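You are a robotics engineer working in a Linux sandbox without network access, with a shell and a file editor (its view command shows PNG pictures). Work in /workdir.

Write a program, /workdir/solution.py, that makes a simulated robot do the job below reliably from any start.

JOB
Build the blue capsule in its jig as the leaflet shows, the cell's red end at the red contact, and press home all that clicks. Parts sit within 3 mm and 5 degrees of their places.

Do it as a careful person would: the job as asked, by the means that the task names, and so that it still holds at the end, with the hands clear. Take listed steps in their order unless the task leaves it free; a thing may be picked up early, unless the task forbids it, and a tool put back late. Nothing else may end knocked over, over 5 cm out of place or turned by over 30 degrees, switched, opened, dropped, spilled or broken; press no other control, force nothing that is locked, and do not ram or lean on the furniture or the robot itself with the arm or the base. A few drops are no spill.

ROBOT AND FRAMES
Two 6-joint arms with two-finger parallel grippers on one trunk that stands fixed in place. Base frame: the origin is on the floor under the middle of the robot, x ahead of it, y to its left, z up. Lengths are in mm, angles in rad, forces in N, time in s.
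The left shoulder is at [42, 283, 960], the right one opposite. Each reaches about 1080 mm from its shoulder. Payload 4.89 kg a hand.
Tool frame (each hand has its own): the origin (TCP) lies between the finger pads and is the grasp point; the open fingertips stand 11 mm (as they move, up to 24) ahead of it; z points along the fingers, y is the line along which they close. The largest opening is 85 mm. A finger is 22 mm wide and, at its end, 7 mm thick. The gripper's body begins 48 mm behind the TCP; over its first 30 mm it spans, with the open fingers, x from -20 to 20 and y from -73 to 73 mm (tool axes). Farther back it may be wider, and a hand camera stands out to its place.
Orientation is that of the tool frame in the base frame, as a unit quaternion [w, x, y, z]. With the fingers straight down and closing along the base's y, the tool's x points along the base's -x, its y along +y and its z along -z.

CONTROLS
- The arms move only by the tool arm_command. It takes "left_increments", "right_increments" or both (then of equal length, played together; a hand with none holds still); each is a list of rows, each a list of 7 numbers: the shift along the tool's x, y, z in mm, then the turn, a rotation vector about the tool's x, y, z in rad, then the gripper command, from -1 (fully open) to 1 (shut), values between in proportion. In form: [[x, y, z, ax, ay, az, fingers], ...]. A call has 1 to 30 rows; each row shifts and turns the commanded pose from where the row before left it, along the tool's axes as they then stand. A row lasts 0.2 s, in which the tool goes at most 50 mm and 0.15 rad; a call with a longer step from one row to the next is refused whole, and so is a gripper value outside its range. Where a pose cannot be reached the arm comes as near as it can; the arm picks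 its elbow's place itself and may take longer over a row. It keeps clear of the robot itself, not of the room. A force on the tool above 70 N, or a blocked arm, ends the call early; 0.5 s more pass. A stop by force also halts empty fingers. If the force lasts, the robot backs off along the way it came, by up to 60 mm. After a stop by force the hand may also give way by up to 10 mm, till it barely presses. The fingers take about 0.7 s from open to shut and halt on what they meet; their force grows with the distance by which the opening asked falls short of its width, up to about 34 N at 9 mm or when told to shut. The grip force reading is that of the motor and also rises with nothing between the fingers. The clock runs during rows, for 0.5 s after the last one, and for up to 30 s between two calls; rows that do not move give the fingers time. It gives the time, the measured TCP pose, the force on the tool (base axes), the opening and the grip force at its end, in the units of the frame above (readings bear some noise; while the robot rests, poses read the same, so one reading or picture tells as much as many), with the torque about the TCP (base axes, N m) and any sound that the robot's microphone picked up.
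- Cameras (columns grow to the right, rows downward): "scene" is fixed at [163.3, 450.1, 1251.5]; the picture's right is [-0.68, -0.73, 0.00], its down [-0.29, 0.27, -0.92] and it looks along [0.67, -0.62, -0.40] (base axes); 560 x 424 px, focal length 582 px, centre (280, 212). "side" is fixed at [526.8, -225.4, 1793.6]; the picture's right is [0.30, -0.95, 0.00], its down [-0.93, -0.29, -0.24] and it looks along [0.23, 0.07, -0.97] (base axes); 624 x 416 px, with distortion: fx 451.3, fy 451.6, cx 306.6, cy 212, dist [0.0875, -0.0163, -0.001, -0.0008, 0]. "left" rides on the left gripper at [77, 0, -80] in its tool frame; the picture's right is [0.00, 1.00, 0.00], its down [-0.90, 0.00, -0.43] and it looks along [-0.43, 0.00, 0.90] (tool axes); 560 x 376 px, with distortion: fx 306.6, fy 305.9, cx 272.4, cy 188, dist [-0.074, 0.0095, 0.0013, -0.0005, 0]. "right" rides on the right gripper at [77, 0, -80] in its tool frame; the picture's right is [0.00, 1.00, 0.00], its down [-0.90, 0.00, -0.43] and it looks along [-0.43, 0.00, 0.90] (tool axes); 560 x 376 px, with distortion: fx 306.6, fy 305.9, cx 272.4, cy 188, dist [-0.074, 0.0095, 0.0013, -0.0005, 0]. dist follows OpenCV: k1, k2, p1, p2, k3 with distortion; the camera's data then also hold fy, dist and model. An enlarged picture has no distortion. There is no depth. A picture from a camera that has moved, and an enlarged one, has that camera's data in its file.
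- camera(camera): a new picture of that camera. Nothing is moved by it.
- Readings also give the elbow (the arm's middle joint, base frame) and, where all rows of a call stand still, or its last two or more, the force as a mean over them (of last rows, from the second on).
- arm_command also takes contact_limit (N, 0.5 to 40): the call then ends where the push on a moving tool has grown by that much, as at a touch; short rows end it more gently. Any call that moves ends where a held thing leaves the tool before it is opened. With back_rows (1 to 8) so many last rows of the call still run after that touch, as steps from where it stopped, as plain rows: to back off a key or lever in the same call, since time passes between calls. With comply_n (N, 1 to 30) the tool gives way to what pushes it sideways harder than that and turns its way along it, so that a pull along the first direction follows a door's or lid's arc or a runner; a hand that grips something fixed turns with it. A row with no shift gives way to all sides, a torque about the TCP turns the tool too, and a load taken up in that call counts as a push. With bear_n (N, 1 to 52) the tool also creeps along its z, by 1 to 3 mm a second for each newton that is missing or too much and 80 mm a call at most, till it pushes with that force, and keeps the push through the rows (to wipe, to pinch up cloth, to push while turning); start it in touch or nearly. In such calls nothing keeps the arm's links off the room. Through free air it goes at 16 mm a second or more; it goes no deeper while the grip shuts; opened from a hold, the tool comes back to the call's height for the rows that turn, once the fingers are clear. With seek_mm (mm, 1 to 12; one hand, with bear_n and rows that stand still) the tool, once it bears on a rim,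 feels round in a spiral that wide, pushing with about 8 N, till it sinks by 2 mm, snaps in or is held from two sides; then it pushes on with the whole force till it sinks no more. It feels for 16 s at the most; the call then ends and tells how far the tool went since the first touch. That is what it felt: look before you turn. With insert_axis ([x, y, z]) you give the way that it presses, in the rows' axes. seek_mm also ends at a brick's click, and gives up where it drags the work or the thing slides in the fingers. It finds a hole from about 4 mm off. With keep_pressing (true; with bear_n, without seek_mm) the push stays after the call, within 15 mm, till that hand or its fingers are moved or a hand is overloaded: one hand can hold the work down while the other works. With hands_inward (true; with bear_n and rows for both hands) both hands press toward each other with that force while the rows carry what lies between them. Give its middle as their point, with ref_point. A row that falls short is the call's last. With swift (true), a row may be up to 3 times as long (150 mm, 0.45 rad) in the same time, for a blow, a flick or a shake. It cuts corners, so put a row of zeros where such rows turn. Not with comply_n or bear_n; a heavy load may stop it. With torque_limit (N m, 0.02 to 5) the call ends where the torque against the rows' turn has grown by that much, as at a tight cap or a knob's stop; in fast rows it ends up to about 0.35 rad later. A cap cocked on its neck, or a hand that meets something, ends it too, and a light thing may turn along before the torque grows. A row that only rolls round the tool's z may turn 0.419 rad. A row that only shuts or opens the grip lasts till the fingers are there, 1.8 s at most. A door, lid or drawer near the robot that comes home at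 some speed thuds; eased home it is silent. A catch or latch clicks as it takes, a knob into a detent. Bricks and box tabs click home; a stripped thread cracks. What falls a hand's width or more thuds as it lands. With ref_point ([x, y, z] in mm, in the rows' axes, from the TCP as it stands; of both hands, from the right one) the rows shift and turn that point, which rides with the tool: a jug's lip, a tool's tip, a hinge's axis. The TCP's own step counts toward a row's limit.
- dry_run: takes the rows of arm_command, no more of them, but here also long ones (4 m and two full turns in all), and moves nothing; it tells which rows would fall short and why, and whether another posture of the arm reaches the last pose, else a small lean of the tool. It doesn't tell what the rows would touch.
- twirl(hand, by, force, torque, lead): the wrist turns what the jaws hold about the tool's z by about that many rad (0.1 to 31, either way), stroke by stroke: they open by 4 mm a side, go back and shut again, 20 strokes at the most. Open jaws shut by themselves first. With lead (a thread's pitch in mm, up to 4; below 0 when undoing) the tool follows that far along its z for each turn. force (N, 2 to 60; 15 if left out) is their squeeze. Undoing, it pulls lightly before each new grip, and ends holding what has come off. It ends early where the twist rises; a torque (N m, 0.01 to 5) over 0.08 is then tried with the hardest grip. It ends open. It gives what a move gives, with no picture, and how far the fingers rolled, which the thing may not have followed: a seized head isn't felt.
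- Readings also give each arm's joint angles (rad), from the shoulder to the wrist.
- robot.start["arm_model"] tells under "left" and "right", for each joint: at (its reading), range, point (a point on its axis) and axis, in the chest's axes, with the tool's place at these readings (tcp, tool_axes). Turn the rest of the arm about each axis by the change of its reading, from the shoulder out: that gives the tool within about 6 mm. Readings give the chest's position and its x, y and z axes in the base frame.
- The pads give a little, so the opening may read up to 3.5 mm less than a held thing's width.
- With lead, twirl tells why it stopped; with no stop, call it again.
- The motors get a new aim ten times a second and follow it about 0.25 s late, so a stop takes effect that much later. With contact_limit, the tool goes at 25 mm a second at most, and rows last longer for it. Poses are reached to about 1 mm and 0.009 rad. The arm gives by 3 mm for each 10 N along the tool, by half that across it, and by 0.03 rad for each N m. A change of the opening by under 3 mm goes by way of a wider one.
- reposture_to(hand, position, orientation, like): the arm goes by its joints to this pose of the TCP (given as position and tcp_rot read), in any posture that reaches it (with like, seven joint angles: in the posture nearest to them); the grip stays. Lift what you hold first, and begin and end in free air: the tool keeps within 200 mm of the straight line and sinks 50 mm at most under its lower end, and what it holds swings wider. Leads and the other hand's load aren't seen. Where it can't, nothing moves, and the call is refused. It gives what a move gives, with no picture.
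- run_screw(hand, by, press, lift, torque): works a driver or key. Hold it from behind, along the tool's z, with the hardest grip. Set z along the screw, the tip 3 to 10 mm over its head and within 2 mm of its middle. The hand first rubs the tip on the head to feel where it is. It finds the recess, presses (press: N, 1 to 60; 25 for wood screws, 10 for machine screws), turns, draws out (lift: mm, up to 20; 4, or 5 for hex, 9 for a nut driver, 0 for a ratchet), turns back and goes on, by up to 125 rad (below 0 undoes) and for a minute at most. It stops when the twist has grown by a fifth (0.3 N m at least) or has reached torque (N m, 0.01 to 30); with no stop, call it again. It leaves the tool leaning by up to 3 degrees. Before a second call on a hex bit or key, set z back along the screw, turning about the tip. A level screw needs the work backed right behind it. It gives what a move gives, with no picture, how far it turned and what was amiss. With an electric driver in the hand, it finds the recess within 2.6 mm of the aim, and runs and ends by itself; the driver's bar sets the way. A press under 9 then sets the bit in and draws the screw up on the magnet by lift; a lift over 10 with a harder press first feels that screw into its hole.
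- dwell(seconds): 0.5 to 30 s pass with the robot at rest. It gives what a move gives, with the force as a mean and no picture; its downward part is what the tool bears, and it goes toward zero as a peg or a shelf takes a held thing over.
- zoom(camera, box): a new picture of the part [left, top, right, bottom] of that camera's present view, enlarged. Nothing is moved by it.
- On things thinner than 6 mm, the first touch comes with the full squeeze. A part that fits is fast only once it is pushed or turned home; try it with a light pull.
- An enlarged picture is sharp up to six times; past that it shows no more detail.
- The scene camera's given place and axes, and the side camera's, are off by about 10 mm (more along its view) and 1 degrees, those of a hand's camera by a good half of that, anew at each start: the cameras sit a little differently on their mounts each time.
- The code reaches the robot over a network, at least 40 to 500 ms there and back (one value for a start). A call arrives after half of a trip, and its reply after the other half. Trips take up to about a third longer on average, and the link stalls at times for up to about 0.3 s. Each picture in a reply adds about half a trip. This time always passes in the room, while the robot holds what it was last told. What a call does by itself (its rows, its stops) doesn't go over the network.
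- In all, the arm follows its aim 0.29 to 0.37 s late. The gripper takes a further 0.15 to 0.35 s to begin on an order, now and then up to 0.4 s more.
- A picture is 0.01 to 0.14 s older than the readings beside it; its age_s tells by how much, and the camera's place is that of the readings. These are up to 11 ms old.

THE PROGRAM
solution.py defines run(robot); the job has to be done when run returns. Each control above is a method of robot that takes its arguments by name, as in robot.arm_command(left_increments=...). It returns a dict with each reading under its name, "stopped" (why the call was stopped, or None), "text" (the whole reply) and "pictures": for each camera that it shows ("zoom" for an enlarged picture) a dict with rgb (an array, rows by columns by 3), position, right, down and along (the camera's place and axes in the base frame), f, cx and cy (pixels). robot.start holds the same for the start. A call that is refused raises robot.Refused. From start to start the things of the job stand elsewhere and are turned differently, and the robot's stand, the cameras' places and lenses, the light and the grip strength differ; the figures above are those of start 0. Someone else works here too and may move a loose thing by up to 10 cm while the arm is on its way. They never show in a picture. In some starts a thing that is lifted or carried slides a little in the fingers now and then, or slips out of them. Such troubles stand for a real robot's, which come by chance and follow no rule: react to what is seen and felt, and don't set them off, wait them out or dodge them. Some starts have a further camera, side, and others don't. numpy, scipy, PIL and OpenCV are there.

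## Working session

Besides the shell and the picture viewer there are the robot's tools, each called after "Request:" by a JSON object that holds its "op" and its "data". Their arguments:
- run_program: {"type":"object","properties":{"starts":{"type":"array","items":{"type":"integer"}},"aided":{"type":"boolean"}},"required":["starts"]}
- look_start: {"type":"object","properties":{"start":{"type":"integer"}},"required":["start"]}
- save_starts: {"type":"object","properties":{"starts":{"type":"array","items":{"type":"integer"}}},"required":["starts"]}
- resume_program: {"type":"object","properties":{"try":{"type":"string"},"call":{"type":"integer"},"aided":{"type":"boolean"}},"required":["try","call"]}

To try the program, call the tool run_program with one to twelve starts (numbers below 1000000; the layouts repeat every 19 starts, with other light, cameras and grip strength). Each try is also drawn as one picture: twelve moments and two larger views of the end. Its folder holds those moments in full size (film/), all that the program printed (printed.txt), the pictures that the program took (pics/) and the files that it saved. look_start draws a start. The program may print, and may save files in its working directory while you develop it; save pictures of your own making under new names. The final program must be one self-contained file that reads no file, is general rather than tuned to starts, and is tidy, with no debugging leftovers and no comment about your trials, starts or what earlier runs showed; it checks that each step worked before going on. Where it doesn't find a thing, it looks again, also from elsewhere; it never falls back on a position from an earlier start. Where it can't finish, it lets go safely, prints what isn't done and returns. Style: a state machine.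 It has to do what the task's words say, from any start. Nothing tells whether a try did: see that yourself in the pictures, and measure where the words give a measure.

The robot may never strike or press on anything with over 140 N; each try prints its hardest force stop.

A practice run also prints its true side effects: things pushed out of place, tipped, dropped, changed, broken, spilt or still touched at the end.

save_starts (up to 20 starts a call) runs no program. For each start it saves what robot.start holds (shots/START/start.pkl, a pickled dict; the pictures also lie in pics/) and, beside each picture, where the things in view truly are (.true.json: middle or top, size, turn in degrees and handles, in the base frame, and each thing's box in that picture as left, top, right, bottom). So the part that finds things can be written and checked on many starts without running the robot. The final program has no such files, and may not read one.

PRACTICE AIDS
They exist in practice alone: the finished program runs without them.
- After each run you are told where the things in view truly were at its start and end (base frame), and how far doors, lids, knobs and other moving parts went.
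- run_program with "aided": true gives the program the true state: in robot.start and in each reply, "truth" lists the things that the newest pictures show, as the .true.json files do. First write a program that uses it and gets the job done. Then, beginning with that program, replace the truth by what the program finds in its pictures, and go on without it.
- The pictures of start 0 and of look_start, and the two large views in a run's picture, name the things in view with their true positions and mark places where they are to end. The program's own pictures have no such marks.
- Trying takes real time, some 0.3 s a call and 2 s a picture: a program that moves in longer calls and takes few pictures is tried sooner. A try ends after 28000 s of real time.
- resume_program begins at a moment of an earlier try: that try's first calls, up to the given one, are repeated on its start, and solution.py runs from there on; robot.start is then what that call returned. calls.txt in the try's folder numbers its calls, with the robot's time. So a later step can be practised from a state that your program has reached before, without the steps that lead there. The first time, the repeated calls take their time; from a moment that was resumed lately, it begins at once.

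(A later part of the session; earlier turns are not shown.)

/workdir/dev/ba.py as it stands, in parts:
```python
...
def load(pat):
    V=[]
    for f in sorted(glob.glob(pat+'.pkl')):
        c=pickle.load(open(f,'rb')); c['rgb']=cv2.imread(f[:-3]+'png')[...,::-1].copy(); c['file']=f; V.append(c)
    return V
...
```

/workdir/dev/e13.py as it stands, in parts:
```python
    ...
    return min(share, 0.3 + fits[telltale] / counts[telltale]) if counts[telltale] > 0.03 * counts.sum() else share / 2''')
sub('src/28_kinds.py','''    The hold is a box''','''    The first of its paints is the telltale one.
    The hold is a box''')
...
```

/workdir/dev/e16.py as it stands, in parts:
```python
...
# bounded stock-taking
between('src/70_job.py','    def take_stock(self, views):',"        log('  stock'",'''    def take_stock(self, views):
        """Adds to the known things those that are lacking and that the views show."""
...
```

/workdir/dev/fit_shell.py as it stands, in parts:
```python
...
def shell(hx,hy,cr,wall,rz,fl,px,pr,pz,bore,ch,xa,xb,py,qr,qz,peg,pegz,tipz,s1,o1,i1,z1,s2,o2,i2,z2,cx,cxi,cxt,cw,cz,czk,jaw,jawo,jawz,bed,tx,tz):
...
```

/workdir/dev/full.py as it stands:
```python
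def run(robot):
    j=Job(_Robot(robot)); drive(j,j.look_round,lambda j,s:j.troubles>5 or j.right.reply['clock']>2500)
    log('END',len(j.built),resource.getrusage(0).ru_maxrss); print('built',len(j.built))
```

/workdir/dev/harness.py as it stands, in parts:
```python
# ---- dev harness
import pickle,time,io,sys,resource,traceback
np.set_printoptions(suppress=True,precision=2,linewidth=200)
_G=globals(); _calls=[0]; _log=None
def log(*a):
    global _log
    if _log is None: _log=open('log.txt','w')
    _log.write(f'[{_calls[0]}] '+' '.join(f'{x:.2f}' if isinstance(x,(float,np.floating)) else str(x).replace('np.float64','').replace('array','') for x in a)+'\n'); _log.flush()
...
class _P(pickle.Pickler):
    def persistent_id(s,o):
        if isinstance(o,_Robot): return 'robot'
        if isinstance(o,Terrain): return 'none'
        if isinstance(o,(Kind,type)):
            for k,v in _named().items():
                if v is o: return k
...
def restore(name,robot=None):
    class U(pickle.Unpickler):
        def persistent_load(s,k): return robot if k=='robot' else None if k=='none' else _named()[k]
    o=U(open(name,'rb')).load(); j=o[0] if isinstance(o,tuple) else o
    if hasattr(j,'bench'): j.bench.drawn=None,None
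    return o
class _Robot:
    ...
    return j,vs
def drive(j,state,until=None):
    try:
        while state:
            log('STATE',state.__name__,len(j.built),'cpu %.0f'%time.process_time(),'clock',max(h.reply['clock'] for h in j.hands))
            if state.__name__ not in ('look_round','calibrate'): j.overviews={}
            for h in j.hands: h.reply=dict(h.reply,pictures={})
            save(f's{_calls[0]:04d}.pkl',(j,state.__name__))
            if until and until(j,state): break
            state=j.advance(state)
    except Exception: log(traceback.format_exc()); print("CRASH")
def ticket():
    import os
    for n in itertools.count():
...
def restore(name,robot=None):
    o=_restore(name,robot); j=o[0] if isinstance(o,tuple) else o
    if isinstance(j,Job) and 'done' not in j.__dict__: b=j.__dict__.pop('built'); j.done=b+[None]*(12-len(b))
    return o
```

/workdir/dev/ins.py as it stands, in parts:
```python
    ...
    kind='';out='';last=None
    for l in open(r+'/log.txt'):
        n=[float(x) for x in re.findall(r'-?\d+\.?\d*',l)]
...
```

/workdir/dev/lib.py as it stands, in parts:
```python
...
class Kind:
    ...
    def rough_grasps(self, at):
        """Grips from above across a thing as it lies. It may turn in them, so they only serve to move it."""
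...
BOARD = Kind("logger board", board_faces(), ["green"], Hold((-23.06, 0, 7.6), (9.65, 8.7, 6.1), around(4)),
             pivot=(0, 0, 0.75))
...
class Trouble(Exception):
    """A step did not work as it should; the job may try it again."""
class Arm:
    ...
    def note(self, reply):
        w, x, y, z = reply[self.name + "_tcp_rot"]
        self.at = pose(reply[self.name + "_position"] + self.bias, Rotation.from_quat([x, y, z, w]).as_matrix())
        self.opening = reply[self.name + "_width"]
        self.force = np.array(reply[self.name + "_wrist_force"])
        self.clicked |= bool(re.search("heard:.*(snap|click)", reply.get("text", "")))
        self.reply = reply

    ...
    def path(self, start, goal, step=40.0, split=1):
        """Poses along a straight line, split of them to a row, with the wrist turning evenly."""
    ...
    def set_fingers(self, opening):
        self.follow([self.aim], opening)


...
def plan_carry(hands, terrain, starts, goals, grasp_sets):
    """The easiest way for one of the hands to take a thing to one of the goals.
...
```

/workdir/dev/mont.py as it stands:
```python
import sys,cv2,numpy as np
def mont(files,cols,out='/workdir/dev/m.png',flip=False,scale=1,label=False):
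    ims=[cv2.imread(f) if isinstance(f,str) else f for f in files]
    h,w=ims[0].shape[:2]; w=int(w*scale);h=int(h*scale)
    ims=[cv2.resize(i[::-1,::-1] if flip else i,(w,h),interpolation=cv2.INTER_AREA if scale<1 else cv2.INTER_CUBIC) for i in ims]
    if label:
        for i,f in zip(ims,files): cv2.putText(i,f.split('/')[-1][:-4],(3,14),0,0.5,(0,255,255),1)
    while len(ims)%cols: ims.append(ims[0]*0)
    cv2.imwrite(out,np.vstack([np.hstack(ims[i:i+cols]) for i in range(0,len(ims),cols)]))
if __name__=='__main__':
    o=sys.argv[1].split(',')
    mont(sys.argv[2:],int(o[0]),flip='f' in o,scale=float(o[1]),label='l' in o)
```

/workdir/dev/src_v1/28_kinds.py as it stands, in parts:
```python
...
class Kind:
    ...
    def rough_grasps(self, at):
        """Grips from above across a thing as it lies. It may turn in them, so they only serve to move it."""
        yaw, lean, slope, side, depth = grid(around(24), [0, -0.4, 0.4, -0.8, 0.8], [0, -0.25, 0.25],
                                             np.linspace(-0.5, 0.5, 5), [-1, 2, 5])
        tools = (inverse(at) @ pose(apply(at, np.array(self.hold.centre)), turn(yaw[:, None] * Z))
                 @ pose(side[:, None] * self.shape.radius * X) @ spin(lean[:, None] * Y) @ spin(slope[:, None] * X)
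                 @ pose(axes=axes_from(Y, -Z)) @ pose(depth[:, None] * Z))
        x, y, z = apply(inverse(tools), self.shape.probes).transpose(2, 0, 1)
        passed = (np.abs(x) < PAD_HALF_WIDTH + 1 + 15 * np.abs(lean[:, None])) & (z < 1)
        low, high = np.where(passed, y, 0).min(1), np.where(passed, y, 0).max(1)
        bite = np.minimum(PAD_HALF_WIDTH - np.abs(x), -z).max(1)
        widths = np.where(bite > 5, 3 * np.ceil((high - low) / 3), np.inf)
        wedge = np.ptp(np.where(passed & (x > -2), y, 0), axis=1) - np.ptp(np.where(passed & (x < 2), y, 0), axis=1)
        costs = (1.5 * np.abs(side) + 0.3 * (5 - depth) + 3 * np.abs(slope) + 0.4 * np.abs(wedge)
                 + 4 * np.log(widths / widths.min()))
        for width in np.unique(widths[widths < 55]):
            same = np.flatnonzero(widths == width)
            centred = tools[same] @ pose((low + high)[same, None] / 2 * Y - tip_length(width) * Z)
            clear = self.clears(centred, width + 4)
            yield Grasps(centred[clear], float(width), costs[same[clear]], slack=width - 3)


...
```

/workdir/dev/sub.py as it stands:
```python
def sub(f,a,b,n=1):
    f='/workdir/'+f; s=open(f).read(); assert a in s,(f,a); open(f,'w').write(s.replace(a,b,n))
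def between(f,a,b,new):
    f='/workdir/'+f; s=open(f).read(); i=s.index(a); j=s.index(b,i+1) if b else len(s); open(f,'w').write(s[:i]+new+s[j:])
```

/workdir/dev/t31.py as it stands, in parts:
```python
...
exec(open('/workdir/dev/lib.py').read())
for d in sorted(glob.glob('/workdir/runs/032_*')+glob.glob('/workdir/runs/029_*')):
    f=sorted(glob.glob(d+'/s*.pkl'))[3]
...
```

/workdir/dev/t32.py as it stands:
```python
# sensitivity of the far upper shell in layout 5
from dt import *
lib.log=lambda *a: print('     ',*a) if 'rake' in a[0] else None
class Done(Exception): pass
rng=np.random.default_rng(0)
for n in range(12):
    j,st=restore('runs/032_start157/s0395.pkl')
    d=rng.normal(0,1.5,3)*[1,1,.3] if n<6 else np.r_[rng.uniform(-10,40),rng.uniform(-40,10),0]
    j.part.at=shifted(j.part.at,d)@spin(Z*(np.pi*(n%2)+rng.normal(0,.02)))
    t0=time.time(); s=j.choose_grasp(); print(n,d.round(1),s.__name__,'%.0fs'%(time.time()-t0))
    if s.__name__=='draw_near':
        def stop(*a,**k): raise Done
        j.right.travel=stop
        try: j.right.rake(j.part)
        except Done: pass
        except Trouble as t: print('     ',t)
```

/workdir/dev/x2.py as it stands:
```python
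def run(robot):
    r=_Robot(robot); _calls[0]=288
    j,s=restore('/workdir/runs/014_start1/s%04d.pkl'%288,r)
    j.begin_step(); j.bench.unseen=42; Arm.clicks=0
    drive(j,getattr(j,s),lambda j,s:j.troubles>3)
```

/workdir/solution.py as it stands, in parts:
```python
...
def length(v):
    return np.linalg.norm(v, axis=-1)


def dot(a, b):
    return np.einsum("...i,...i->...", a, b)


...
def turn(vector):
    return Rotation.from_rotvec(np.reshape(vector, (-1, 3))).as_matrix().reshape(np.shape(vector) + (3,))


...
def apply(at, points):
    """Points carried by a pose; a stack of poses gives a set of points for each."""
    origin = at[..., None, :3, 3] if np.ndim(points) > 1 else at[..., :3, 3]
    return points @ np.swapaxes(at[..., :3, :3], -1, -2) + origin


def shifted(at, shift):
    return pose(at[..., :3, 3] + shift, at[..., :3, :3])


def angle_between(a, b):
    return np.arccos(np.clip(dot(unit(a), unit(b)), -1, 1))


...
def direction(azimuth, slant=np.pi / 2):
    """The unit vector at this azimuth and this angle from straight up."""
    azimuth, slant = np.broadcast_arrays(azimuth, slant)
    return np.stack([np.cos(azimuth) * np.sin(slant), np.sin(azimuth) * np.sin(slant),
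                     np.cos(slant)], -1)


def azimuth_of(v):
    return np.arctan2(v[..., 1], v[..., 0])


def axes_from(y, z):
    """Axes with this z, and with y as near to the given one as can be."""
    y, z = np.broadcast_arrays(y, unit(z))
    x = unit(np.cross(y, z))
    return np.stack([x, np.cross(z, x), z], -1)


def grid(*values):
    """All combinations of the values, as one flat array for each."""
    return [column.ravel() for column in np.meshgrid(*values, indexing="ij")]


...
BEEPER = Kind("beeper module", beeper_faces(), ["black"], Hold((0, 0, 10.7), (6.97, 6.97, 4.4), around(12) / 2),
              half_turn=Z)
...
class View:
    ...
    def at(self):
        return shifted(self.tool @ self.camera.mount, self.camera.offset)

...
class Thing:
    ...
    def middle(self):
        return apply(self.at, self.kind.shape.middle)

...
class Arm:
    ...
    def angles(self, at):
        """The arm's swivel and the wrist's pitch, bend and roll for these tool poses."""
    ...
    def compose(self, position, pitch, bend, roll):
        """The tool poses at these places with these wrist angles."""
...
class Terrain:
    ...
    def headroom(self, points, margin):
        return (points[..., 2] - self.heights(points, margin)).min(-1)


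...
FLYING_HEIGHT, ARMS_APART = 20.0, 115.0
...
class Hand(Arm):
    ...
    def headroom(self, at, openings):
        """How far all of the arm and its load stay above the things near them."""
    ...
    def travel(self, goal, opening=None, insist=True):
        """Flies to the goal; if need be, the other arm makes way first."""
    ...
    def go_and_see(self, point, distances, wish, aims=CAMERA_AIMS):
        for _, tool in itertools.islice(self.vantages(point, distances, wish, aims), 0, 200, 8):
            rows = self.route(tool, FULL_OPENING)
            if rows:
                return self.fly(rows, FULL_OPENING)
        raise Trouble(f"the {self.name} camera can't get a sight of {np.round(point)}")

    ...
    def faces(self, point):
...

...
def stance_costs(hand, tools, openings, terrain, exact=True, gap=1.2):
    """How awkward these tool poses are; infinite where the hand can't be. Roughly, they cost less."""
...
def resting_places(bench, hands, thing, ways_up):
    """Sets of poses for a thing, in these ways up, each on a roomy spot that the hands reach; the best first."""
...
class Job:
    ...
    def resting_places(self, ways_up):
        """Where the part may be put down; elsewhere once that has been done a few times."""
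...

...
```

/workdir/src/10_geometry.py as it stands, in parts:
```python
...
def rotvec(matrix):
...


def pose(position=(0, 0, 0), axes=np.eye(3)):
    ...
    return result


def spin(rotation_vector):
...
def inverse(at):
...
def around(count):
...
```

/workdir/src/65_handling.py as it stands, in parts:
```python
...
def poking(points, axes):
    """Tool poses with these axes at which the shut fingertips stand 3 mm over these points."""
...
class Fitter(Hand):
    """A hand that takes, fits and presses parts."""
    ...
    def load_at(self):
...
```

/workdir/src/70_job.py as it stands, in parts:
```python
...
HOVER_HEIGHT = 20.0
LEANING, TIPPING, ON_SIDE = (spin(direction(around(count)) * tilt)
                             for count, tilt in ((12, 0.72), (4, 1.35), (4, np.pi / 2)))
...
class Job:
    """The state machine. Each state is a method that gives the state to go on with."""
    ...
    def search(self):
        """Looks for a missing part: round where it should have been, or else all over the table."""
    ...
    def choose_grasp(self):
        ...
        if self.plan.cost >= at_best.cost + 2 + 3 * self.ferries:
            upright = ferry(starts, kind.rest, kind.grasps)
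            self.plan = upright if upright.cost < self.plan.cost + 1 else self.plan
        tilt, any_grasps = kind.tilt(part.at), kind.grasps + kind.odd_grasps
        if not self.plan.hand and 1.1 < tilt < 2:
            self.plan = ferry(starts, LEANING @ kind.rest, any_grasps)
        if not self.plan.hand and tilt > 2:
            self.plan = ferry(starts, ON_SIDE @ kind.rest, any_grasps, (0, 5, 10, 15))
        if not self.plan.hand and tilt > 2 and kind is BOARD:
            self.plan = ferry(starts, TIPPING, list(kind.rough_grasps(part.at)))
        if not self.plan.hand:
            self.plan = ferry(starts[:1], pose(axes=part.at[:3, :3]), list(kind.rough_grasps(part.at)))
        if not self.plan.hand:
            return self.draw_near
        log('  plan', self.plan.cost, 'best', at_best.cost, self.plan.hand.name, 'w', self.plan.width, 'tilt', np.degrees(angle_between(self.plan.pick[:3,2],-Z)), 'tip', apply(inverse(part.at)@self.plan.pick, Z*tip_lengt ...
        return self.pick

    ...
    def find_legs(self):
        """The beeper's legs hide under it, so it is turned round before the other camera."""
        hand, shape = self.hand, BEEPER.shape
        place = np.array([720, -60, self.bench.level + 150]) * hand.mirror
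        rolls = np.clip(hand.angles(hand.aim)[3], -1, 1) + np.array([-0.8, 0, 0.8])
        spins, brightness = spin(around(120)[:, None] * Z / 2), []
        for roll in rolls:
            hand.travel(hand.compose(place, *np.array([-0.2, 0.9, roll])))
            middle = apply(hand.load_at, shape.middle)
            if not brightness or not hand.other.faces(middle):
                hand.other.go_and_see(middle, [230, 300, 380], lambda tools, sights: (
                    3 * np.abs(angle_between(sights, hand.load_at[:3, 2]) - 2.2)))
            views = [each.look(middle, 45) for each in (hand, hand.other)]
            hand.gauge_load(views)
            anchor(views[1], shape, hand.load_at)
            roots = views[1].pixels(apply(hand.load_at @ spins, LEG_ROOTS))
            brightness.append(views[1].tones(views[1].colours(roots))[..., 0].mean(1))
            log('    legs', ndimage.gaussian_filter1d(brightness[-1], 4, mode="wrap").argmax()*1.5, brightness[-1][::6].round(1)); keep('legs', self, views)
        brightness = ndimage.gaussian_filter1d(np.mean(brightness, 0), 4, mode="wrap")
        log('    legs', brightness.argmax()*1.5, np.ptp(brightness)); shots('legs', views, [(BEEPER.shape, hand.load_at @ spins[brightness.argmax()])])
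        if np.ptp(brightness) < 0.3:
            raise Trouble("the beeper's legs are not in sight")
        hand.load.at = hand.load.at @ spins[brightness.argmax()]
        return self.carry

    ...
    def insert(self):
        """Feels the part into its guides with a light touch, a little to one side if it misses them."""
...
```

```bash
cd /workdir/dev && cat > e17.py <<'E'
from sub import *
between('src/65_handling.py','        bench, outward = self.bench, azimuth_of','        for stroke in range(10, 81, 10):','''        bench, shape, outward = self.bench, thing.kind.shape, azimuth_of(thing.middle - self.base)
        heading, slant, roll, gap, side = grid(np.linspace(-1.5, 1.5, 9), [0, 0.4, 0.6, 0.8], np.linspace(-2.8, 2.8, 5),
                                               np.arange(6, 40, 4), np.linspace(-0.6, 0.6, 5))
        ways, spread = -direction(outward + heading), apply(thing.at, shape.probes[::3])
        aims = (thing.middle - 0.3 * (thing.middle[2] - thing.lowest) * Z
                + shape.radius * side[:, None] * np.cross(Z, ways))
        in_line = np.abs(np.cross(ways[:, None], spread - aims[:, None])[..., 2]) < 8
        behind = np.where(in_line, dot(aims[:, None] - spread, ways[:, None]), 0).max(1) + gap
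        axes = axes_from(direction(outward + np.pi / 2), direction(outward, np.pi - slant)) @ turn(roll[:, None] * Z)
        tools = poking(aims - behind[:, None] * ways, axes)
        costs = stance_costs(self, tools, [0], bench.terrain()) + 0.05 * gap + 7 * side ** 2
        free = np.lexsort((costs, heading)).reshape(9, -1)[:, :150].ravel()  # the cheapest for each heading
        terrain, strokes, free = bench.terrain(but=[thing]), np.zeros(len(tools)), free[np.isfinite(costs[free])]
''')
E
python3 e17.py; cd ..; export OMP_NUM_THREADS=1; bash dev/build.sh dev/harness.py dev/full.py; cp dev/clean_v1.py solution.py; timeout 500 python3 dev/t32.py; cat /tmp/t30.txt
cat > dev/t34.py <<'E'
# find_legs geometry offline: old and new place
from dt import *
lib.log=lambda *a: None
def fly(s,poses,opening=None): s.aim=poses[-1].copy(); s.at=s.aim.copy(); s.rows=len(poses)
lib.Fitter.fly=fly
for d in sorted(glob.glob('runs/032_*')+glob.glob('runs/029_*')):
    for l in open(d+'/log.txt'):
        if 'STATE find_legs' in l: break
    else: continue
    f=d+'/s%04d.pkl'%int(l[1:l.index(']')]); out=d[-3:]
    for new in (0,1):
      j,st=restore(f); hand=j.hand
      try:
        place=np.array([720,-60,j.bench.level+150])*hand.mirror
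        rolls=np.clip(hand.angles(hand.aim)[3],-1,1)+np.array([-.8,0,.8])
        if new: place=next(j.resting_places(BEEPER.rest))[0][:3,3]
        tools=hand.compose(place,*np.broadcast_arrays(-.2,.9,rolls))
        if new: tools=shifted(tools,(FLYING_HEIGHT-hand.headroom(tools,[hand.opening]).min())*Z)
        out+=f' | {hand.name[0]} {tools[0][:3,3].round()}'
        for i,t in enumerate(tools):
            hand.travel(t); m=apply(hand.load_at,BEEPER.shape.middle)
            if not i or not hand.other.faces(m): hand.other.go_and_see(m,[230,300,380],lambda tools,sights:3*np.abs(angle_between(sights,hand.load_at[:3,2])-2.2))
            eye=(hand.other.at@hand.other.camera.mount)[:3,3]
            out+=f' {angle_between(eye-m,hand.load_at[:3,2]):.2f}'
        out+=f' d{length(eye-m):.0f} h{m[2]-740:.0f}'
      except Trouble as t: out+=str(t)
    print(out,flush=True)
E
timeout 500 python3 dev/t34.py
```

```text
0 [ 0.2 -0.2  0.3] draw_near 1s
        rake -1.1026412323567847 [-0.929 -0.37  -0.   ] 80.0 46.39718713979768 0.8 0.0 0.29999999999999993
1 [-0.8  0.5  0.6] draw_near 0s
        rake -0.9360071088689992 [-0.929 -0.371 -0.   ] 80.0 43.92450719347332 0.8 0.0 0.29999999999999993
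2 [-1.1 -1.9 -0.3] draw_near 0s
        rake -1.1147734688010686 [-0.93  -0.369 -0.   ] 80.0 46.406685130792034 0.8 0.0 0.29999999999999993
3 [-3.5 -0.3 -0.6] draw_near 0s
        rake -0.9971370545802705 [-0.929 -0.37  -0.   ] 80.0 73.18487220046029 0.8 -2.8 0.0
4 [-0.8 -0.5  0.2] draw_near 0s
        rake -1.3461999356785341 [-0.929 -0.37  -0.   ] 80.0 42.82457624123968 0.8 0.0 0.29999999999999993
5 [-0.2  2.  -0.3] draw_near 0s
        rake -0.9658085228020976 [-0.928 -0.372 -0.   ] 80.0 73.04537639132934 0.8 -2.8 0.0
6 [ 20.8 -20.8   0. ] draw_near 0s
        rake -1.4668600759587571 [-1.     0.016 -0.   ] 80.0 44.45874802506276 0.8 0.0 0.29999999999999993
7 [39.  -5.7  0. ] draw_near 0s
        rake 0.7356671599969857 [-1.     0.001 -0.   ] 80.0 26.186135888502836 0.8 0.0 0.6
8 [ 24.4 -20.6   0. ] draw_near 0s
        rake -1.3572200160106744 [-0.925  0.381 -0.   ] 80.0 53.11697607725887 0.8 0.0 0.29999999999999993
9 [ 26.1 -13.7   0. ] draw_near 0s
        rake -1.636128808236716 [-1.     0.009 -0.   ] 80.0 42.28484539014639 0.8 0.0 0.29999999999999993
10 [14.3  4.5  0. ] draw_near 0s
        rake 0.2959010574291563 [-0.726 -0.688 -0.   ] 80.0 6.0 0.8 0.0 0.6
11 [  7.9 -11.4   0. ] draw_near 0s
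        rake -1.4815732727223212 [-1.     0.007 -0.   ] 70.0 56.8523752099136 0.8 0.0 0.0
logger b t0 -(3.2,w17,l11)-> SEAT 7s
logger b t173 -(6.0,w42,l23)-> t173 -(6.3,w45,l23)-> t173 -(5.8,w42,l23)-> t173 draw_near 8s
logger b t173 -(5.0,w45,l0)-> t173 -(4.9,w45,l0)-> t173 -(4.9,w45,l0)-> t173 draw_near 9s
logger b t173 -(6.1,w42,l23)-> t173 -(5.9,w33,l14)-> t173 -(4.6,w42,l0)-> t173 draw_near 7s
133 | r [720. -60. 890.] 2.21 2.21 2.22 d226 h137 | r [ 680. -160.  831.] 2.18 2.19 2.19 d226 h77
139 | r [720. -60. 890.] 2.21 2.22 2.23 d223 h136 | r [ 690. -140.  831.] 2.19 2.20 2.21 d223 h77
141 | r [720. -60. 890.] 2.21 2.21 2.21 d230 h135 | r [740.   0. 830.] 2.21 2.21 2.22 d230 h76
143 | r [720. -60. 891.] 2.21 2.21 2.21 d230 h135 | r [700. 120. 831.] 2.21 2.21 2.21 d230 h75
146 | r [720. -60. 890.] 2.21 2.21 2.21 d230 h134 | r [740. -80. 831.] 2.21 2.21 2.21 d230 h75
148 | r [720. -60. 890.] 2.18 2.18 2.19 d226 h136 | r [ 670. -150.  831.] 2.19 2.19 2.20 d226 h77
149 | r [720. -60. 891.] 2.21 2.21 2.20 d234 h134 | r [ 790. -130.  831.] 2.20 2.20 2.19 d234 h75
151 | r [720. -60. 890.] 2.02 2.12 2.28 d226 h134 | r [ 680. -100.  831.] 2.02 2.13 2.28 d226 h75
153 | r [720. -60. 890.] 2.21 2.20 2.19 d237 h133 | r [ 680. -150.  830.] 2.19 2.18 2.17 d237 h73
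154 | r [720. -60. 889.] 2.21 2.21 2.21 d230 h133 | r [710. -10. 830.] 2.22 2.22 2.22 d230 h74
156 | r [720. -60. 890.] 2.21 2.22 2.22 d227 h135 | r [680. -40. 830.] 2.21 2.22 2.22 d227 h75
157 | r [720. -60. 890.] 2.21 2.21 2.22 d229 h134 | r [800. -60. 831.] 2.21 2.21 2.22 d229 h75
159 | r [720. -60. 890.] 2.21 2.22 2.22 d227 h136 | r [680. -90. 831.] 2.21 2.21 2.22 d227 h77
160 | r [720. -60. 890.] 2.21 2.21 2.21 d230 h135 | r [740.   0. 830.] 2.22 2.21 2.21 d230 h75
161 | r [720. -60. 890.] 2.21 2.20 2.19 d235 h131 | r [680.  10. 831.] 2.21 2.20 2.20 d236 h71
163 | r [720. -60. 890.] 2.21 2.22 2.22 d226 h136 | r [680. -50. 831.] 2.21 2.22 2.23 d226 h77
164 | r [720. -60. 890.] 2.21 2.20 2.19 d236 h134 | r [ 740. -100.  831.] 2.20 2.19 2.18 d236 h75
166 | r [720. -60. 890.] 2.21 2.21 2.22 d227 h136 | r [ 680. -100.  831.] 2.20 2.21 2.21 d227 h77
169 | r [720. -60. 890.] 2.21 2.21 2.21 d231 h135 | r [ 680. -130.  831.] 2.19 2.19 2.19 d231 h75
```

```bash
cd /workdir; export OMP_NUM_THREADS=1; sed -i "s/if new: place=next(j.resting_places(BEEPER.rest))\[0\]\[:3,3\]/if new: place=j.shell.middle+[-40,-170*np.sign(j.shell.middle[1]),0]/; s/for new in (0,1)/for new in (1,)/" dev/t34.py; (timeout 300 python3 dev/t34.py > /tmp/t34.txt 2>&1 &)
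cat > dev/t35.py <<'E'
# upside-down board: why no tipping plan?
from dt import *
lib.log=lambda *a: None
for f in sorted(glob.glob('runs/032_start154/s*.pkl')):
    j,st=restore(f)
    if st=='pick' and j.part.kind is BOARD: break
k=BOARD; print(k.shape.corners.min(0),k.shape.corners.max(0),k.shape.radius)
spot=next(j.resting_places(k.rest))[0]; m=apply(spot,k.shape.middle)
for sgn in (1,-1):
  at=pose(axes=turn(.3*Z)@turn(Y*np.radians(173)*sgn)); at=shifted(at,np.r_[m[:2]-apply(at,k.shape.middle)[:2],j.bench.level-apply(at,k.shape.corners)[:,2].min()])
  j.part.at=at; G=list(k.rough_grasps(at)); print([(g.width,len(g.tools),np.degrees(angle_between((at@g.tools)[:,:3,2],-Z)).max(initial=0).round()) for g in G])
  for tilt in (1.2,1.35,1.57,1.9):
    for drop in (0,10):
      goals=next(j.resting_places(spin(direction(around(4))*tilt)))
      p=plan_carry(j.hands,j.bench.terrain(but=[j.part]),at[None],shifted(goals,drop*Z),G); print(tilt,drop,p.cost,p.width)
E
timeout 300 python3 dev/t35.py; sleep 5; cat /tmp/t34.txt; sed -n '/def board_faces/,/^def [a-z]*_faces/p' src/25_models.py
```

```text
[-37. -20.   0.] [37.  20.  13.7] 42.61364218181778
[(18.0, 4, np.float64(48.0)), (21.0, 12, np.float64(48.0)), (24.0, 12, np.float64(48.0)), (27.0, 94, np.float64(48.0)), (30.0, 50, np.float64(48.0)), (33.0, 90, np.float64(48.0)), (36.0, 90, np.float64(48.0)), (39.0, 80, np.float64(48.0)), (42.0, 460, np.float64(48.0)), (45.0, 388, np.float64(48.0)), (48.0, 430, np.float64(48.0)), (51.0, 384, np.float64(48.0)), (54.0, 268, np.float64(48.0))]
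1.2 0 inf None
1.2 10 inf None
1.35 0 inf None
1.35 10 inf None
1.57 0 inf None
1.57 10 inf None
1.9 0 7.822839936678443 42.0
1.9 10 7.794298431190292 42.0
[(18.0, 2, np.float64(46.0)), (21.0, 14, np.float64(48.0)), (24.0, 6, np.float64(48.0)), (27.0, 32, np.float64(48.0)), (30.0, 70, np.float64(48.0)), (33.0, 48, np.float64(48.0)), (36.0, 38, np.float64(48.0)), (39.0, 78, np.float64(48.0)), (42.0, 424, np.float64(48.0)), (45.0, 314, np.float64(48.0)), (48.0, 304, np.float64(48.0)), (51.0, 320, np.float64(48.0)), (54.0, 248, np.float64(48.0))]
1.2 0 inf None
1.2 10 inf None
1.35 0 inf None
1.35 10 inf None
1.57 0 8.404022479578654 42.0
1.57 10 8.254878856202332 42.0
1.9 0 6.964659829092836 42.0
1.9 10 6.964659829092836 42.0
133 | r [768.  24. 831.] 2.21 2.22 2.23 d226 h77
139 | r [769. -75. 831.] 2.21 2.22 2.23 d223 h77
141 | r [820.  75. 830.] 2.21 2.21 2.21 d230 h76
143 | r [767. 125. 840.] 2.21 2.21 2.21 d230 h85
146 | r [818.  23. 831.] 2.21 2.21 2.22 d230 h75
148 | r [767. -75. 831.] 2.21 2.21 2.22 d226 h77
149 | r [869. -75. 831.] 2.21 2.21 2.20 d234 h75
151 | r [767.  74. 831.] 2.00 2.12 2.28 d226 h75
153 | r [767.  74. 830.] 2.17 2.16 2.15 d237 h73
154 | r [767.  26. 830.] 2.22 2.22 2.22 d230 h74
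156 | r [768.  25. 830.] 2.22 2.22 2.23 d227 h75
157 | r [869. -24. 831.] 2.21 2.22 2.22 d229 h75
159 | r [768.  74. 831.] 2.21 2.22 2.22 d227 h77
160 | r [818.  74. 830.] 2.22 2.21 2.21 d230 h75
161 | r [767.  75. 831.] 2.21 2.20 2.19 d236 h71
163 | r [767. 125. 831.] 2.18 2.19 2.20 d226 h77
164 | r [818.  24. 831.] 2.21 2.21 2.20 d235 h75
166 | r [767.  74. 831.] 2.16 2.17 2.17 d227 h77
169 | r [768. -25. 834.] 2.21 2.21 2.21 d231 h78
def board_faces():
    return (box("green", 0, 0, 37, 20, 0, 1.5) + box("steel", -23.06, 0, 9.65, 8.7, 1.5, 13.7)
            + patch("any", -29.1, -PILLAR_Y, 1.5, 1.86) + patch("any", 27.0, -PILLAR_Y, 1.5, 1.86)
            + box("white", *RADIO_SOCKET, 9.84, 6.75, 1.5, SOCKET_Z)
            + box("white", *BEEPER_SOCKET, 6.82, 6.82, 1.5, SOCKET_Z))


def radio_faces():
```

```bash
cd /workdir/dev && cat > e18.py <<'E'
from sub import *
between('src/70_job.py','        place = np.array([720, -60, self.bench.level + 150])','            middle = apply(hand.load_at, shape.middle)','''        place = self.shell.middle - [40, np.copysign(170, self.shell.middle[1]), 0]  # beside the jig, far from the edge
        rolls = np.clip(hand.angles(hand.aim)[3], -1, 1) + np.array([-0.8, 0, 0.8])
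        tools = hand.compose(place, *np.broadcast_arrays(-0.2, 0.9, rolls))
        spins, brightness = spin(around(120)[:, None] * Z / 2), []
        for tool in shifted(tools, (FLYING_HEIGHT - hand.headroom(tools, [hand.opening]).min()) * Z):
            hand.travel(tool)
''')
sub('src/28_kinds.py','[0, -0.4, 0.4, -0.8, 0.8]','[0, -0.4, 0.4, -0.8, 0.8, -1.1, 1.1]')
E
python3 e18.py; cd ..; export OMP_NUM_THREADS=1; bash dev/build.sh dev/harness.py dev/full.py; cp dev/clean_v1.py solution.py; timeout 300 python3 dev/t35.py; timeout 200 python3 dev/t30.py board
```

```text
[-37. -20.   0.] [37.  20.  13.7] 42.61364218181778
[(18.0, 4, np.float64(48.0)), (21.0, 18, np.float64(64.0)), (24.0, 14, np.float64(63.0)), (27.0, 100, np.float64(64.0)), (30.0, 52, np.float64(63.0)), (33.0, 114, np.float64(64.0)), (36.0, 100, np.float64(64.0)), (39.0, 102, np.float64(64.0)), (42.0, 592, np.float64(64.0)), (45.0, 490, np.float64(64.0)), (48.0, 528, np.float64(64.0)), (51.0, 486, np.float64(64.0)), (54.0, 346, np.float64(64.0))]
1.2 0 inf None
1.2 10 inf None
1.35 0 inf None
1.35 10 inf None
1.57 0 inf None
1.57 10 inf None
1.9 0 7.822839936678443 42.0
1.9 10 7.794298431190292 42.0
[(15.0, 6, np.float64(64.0)), (18.0, 8, np.float64(64.0)), (21.0, 32, np.float64(64.0)), (24.0, 16, np.float64(64.0)), (27.0, 54, np.float64(64.0)), (30.0, 78, np.float64(64.0)), (33.0, 68, np.float64(64.0)), (36.0, 56, np.float64(64.0)), (39.0, 84, np.float64(64.0)), (42.0, 546, np.float64(64.0)), (45.0, 384, np.float64(64.0)), (48.0, 370, np.float64(64.0)), (51.0, 400, np.float64(64.0)), (54.0, 310, np.float64(64.0))]
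1.2 0 inf None
1.2 10 inf None
1.35 0 inf None
1.35 10 inf None
1.57 0 9.133308706754471 42.0
1.57 10 8.984165083378148 42.0
1.9 0 7.693946056268654 42.0
1.9 10 7.693946056268654 42.0
logger b t0 -(3.2,w17,l11)-> SEAT 6s
logger b t173 -(6.0,w42,l23)-> t173 -(6.3,w45,l23)-> t173 -(5.8,w42,l23)-> t173 draw_near 9s
logger b t173 -(5.0,w45,l0)-> t173 -(4.9,w45,l0)-> t173 -(4.9,w45,l0)-> t173 draw_near 8s
logger b t173 -(6.1,w42,l23)-> t173 -(5.9,w33,l14)-> t173 -(4.6,w42,l0)-> t173 draw_near 8s
```

```bash
cd /workdir/dev && cat > e19.py <<'E'
from sub import *
sub('src/28_kinds.py','[0, -0.4, 0.4, -0.8, 0.8, -1.1, 1.1]','[0, -0.4, 0.4, -0.8, 0.8]')
between('src/70_job.py','LEANING, TIPPING, ON_SIDE','NUDGES','LEANING, ON_SIDE = spin(direction(around(12)) * 0.72), spin(direction(around(4)) * np.pi / 2)\n')
between('src/70_job.py','        if not self.plan.hand and tilt > 2 and kind is BOARD:','        if not self.plan.hand:\n','')
sub('dev/harness.py','''def drive(j,state,until=None):
    try:
''','''def drive(j,state,until=None):
    import faulthandler
    wd=open('watchdog.txt','w'); t0=os.stat('watchdog.txt').st_mtime
    try:
''')
sub('dev/harness.py','''            if until and until(j,state): break
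''','''            if until and until(j,state): break
            if os.stat('log.txt').st_mtime-t0>2400: print('REAL TIME UP'); break
            faulthandler.dump_traceback_later(500,exit=True,file=wd)
''')
sub('dev/harness.py','''    except Exception: log(traceback.format_exc()); print("CRASH")
''','''    except Exception: log(traceback.format_exc()); print("CRASH")
    faulthandler.cancel_dump_traceback_later()
''')
sub('dev/harness.py','import pickle,time,io,sys,','import os,pickle,time,io,sys,')
sub('dev/harness.py',"        if isinstance(o,_Robot): return 'robot'\n","        if isinstance(o,_Robot): return 'robot'\n        if isinstance(o,type) and o.__name__=='Refused': return 'refused'\n")
sub('dev/harness.py',"return robot if k=='robot' else None if k=='none'","return robot if k=='robot' else (robot.Refused if robot else Trouble) if k=='refused' else None if k=='none'")
E
python3 e19.py; cat > drops.py <<'E'
# practice only: lets go of the part on purpose in mid-carry, to try the recovery
def run(robot):
    start=int(re.search(r'start(\d+)',os.getcwd()).group(1)); rng=np.random.default_rng(start)
    j=Job(_Robot(robot)); todo=set() if start in NO_DROPS else set(np.flatnonzero(rng.random(12)<.5).tolist())
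    fly=Fitter.fly
    def dropping(s,poses,opening=None):
        if s.load and len(j.built) in todo and len(poses)>5 and sys._getframe(2).f_code.co_name in('carry','find_legs'):
            todo.discard(len(j.built)); k=int(len(poses)*rng.uniform(.25,.95)); rows=[]
            for i,g in enumerate((list(poses)+[poses[-1]]*4)[:k+4]):
                st=inverse(s.aim)@g; s.aim=g
                rows.append([*map(float,st[:3,3]),*map(float,rotvec(st[:3,:3])),1 if i<k else 1-2*(s.load_width+16)/85])
            for i in range(0,len(rows),30): s.note(s.robot.arm_command(**{s.name+'_increments':rows[i:i+30]}))
            log('DROP',s.load.kind.name,k,len(poses),s.load_at[:3,3]-j.shell.at[:3,3])
            s.set_fingers(0); raise Trouble('test drop')
        return fly(s,poses,opening)
    Fitter.fly=dropping
    import builtins; _G['print']=lambda *a: None
    drive(j,j.look_round,lambda j,s:j.troubles>6 or j.searches>4)
    log('END',len(j.built)); builtins.print('built',len(j.built))
NO_DROPS=(175,176,177)
E
cd ..; bash dev/build.sh dev/harness.py dev/drops.py; export OMP_NUM_THREADS=1; python3 - <<'E'
import sys; sys.path.insert(0,'/workdir/dev')
from dt import *
import os
class R:
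    start=pickle.load(open('/workdir/shots/0/start.pkl','rb'))
    class Refused(Exception): pass
    def arm_command(s,**k): raise s.Refused('no')
os.chdir('/tmp'); j=Job(lib._Robot(R())); drive(j,j.look_round); print(restore('/tmp/s0000.pkl')[0].mishaps)
E
rm -rf runs/029_*/pics runs/032_*/pics
```

```text
look_round: no
look_round: no
look_round: no
look_round: no
look_round: no
look_round: no
look_round: no
look_round: no
look_round: no
look_round: no
look_round: no
Not done: cell, sensor, drying cartridge, rubber buffer, rubber buffer, logger board, beeper module, radio module, upper shell, push pin, push pin, rubber bung
finish: no
(<class 'lib.Trouble'>, <class 'lib.Trouble'>, <class 'ValueError'>, <class 'IndexError'>, <class 'cv2.error'>)
```

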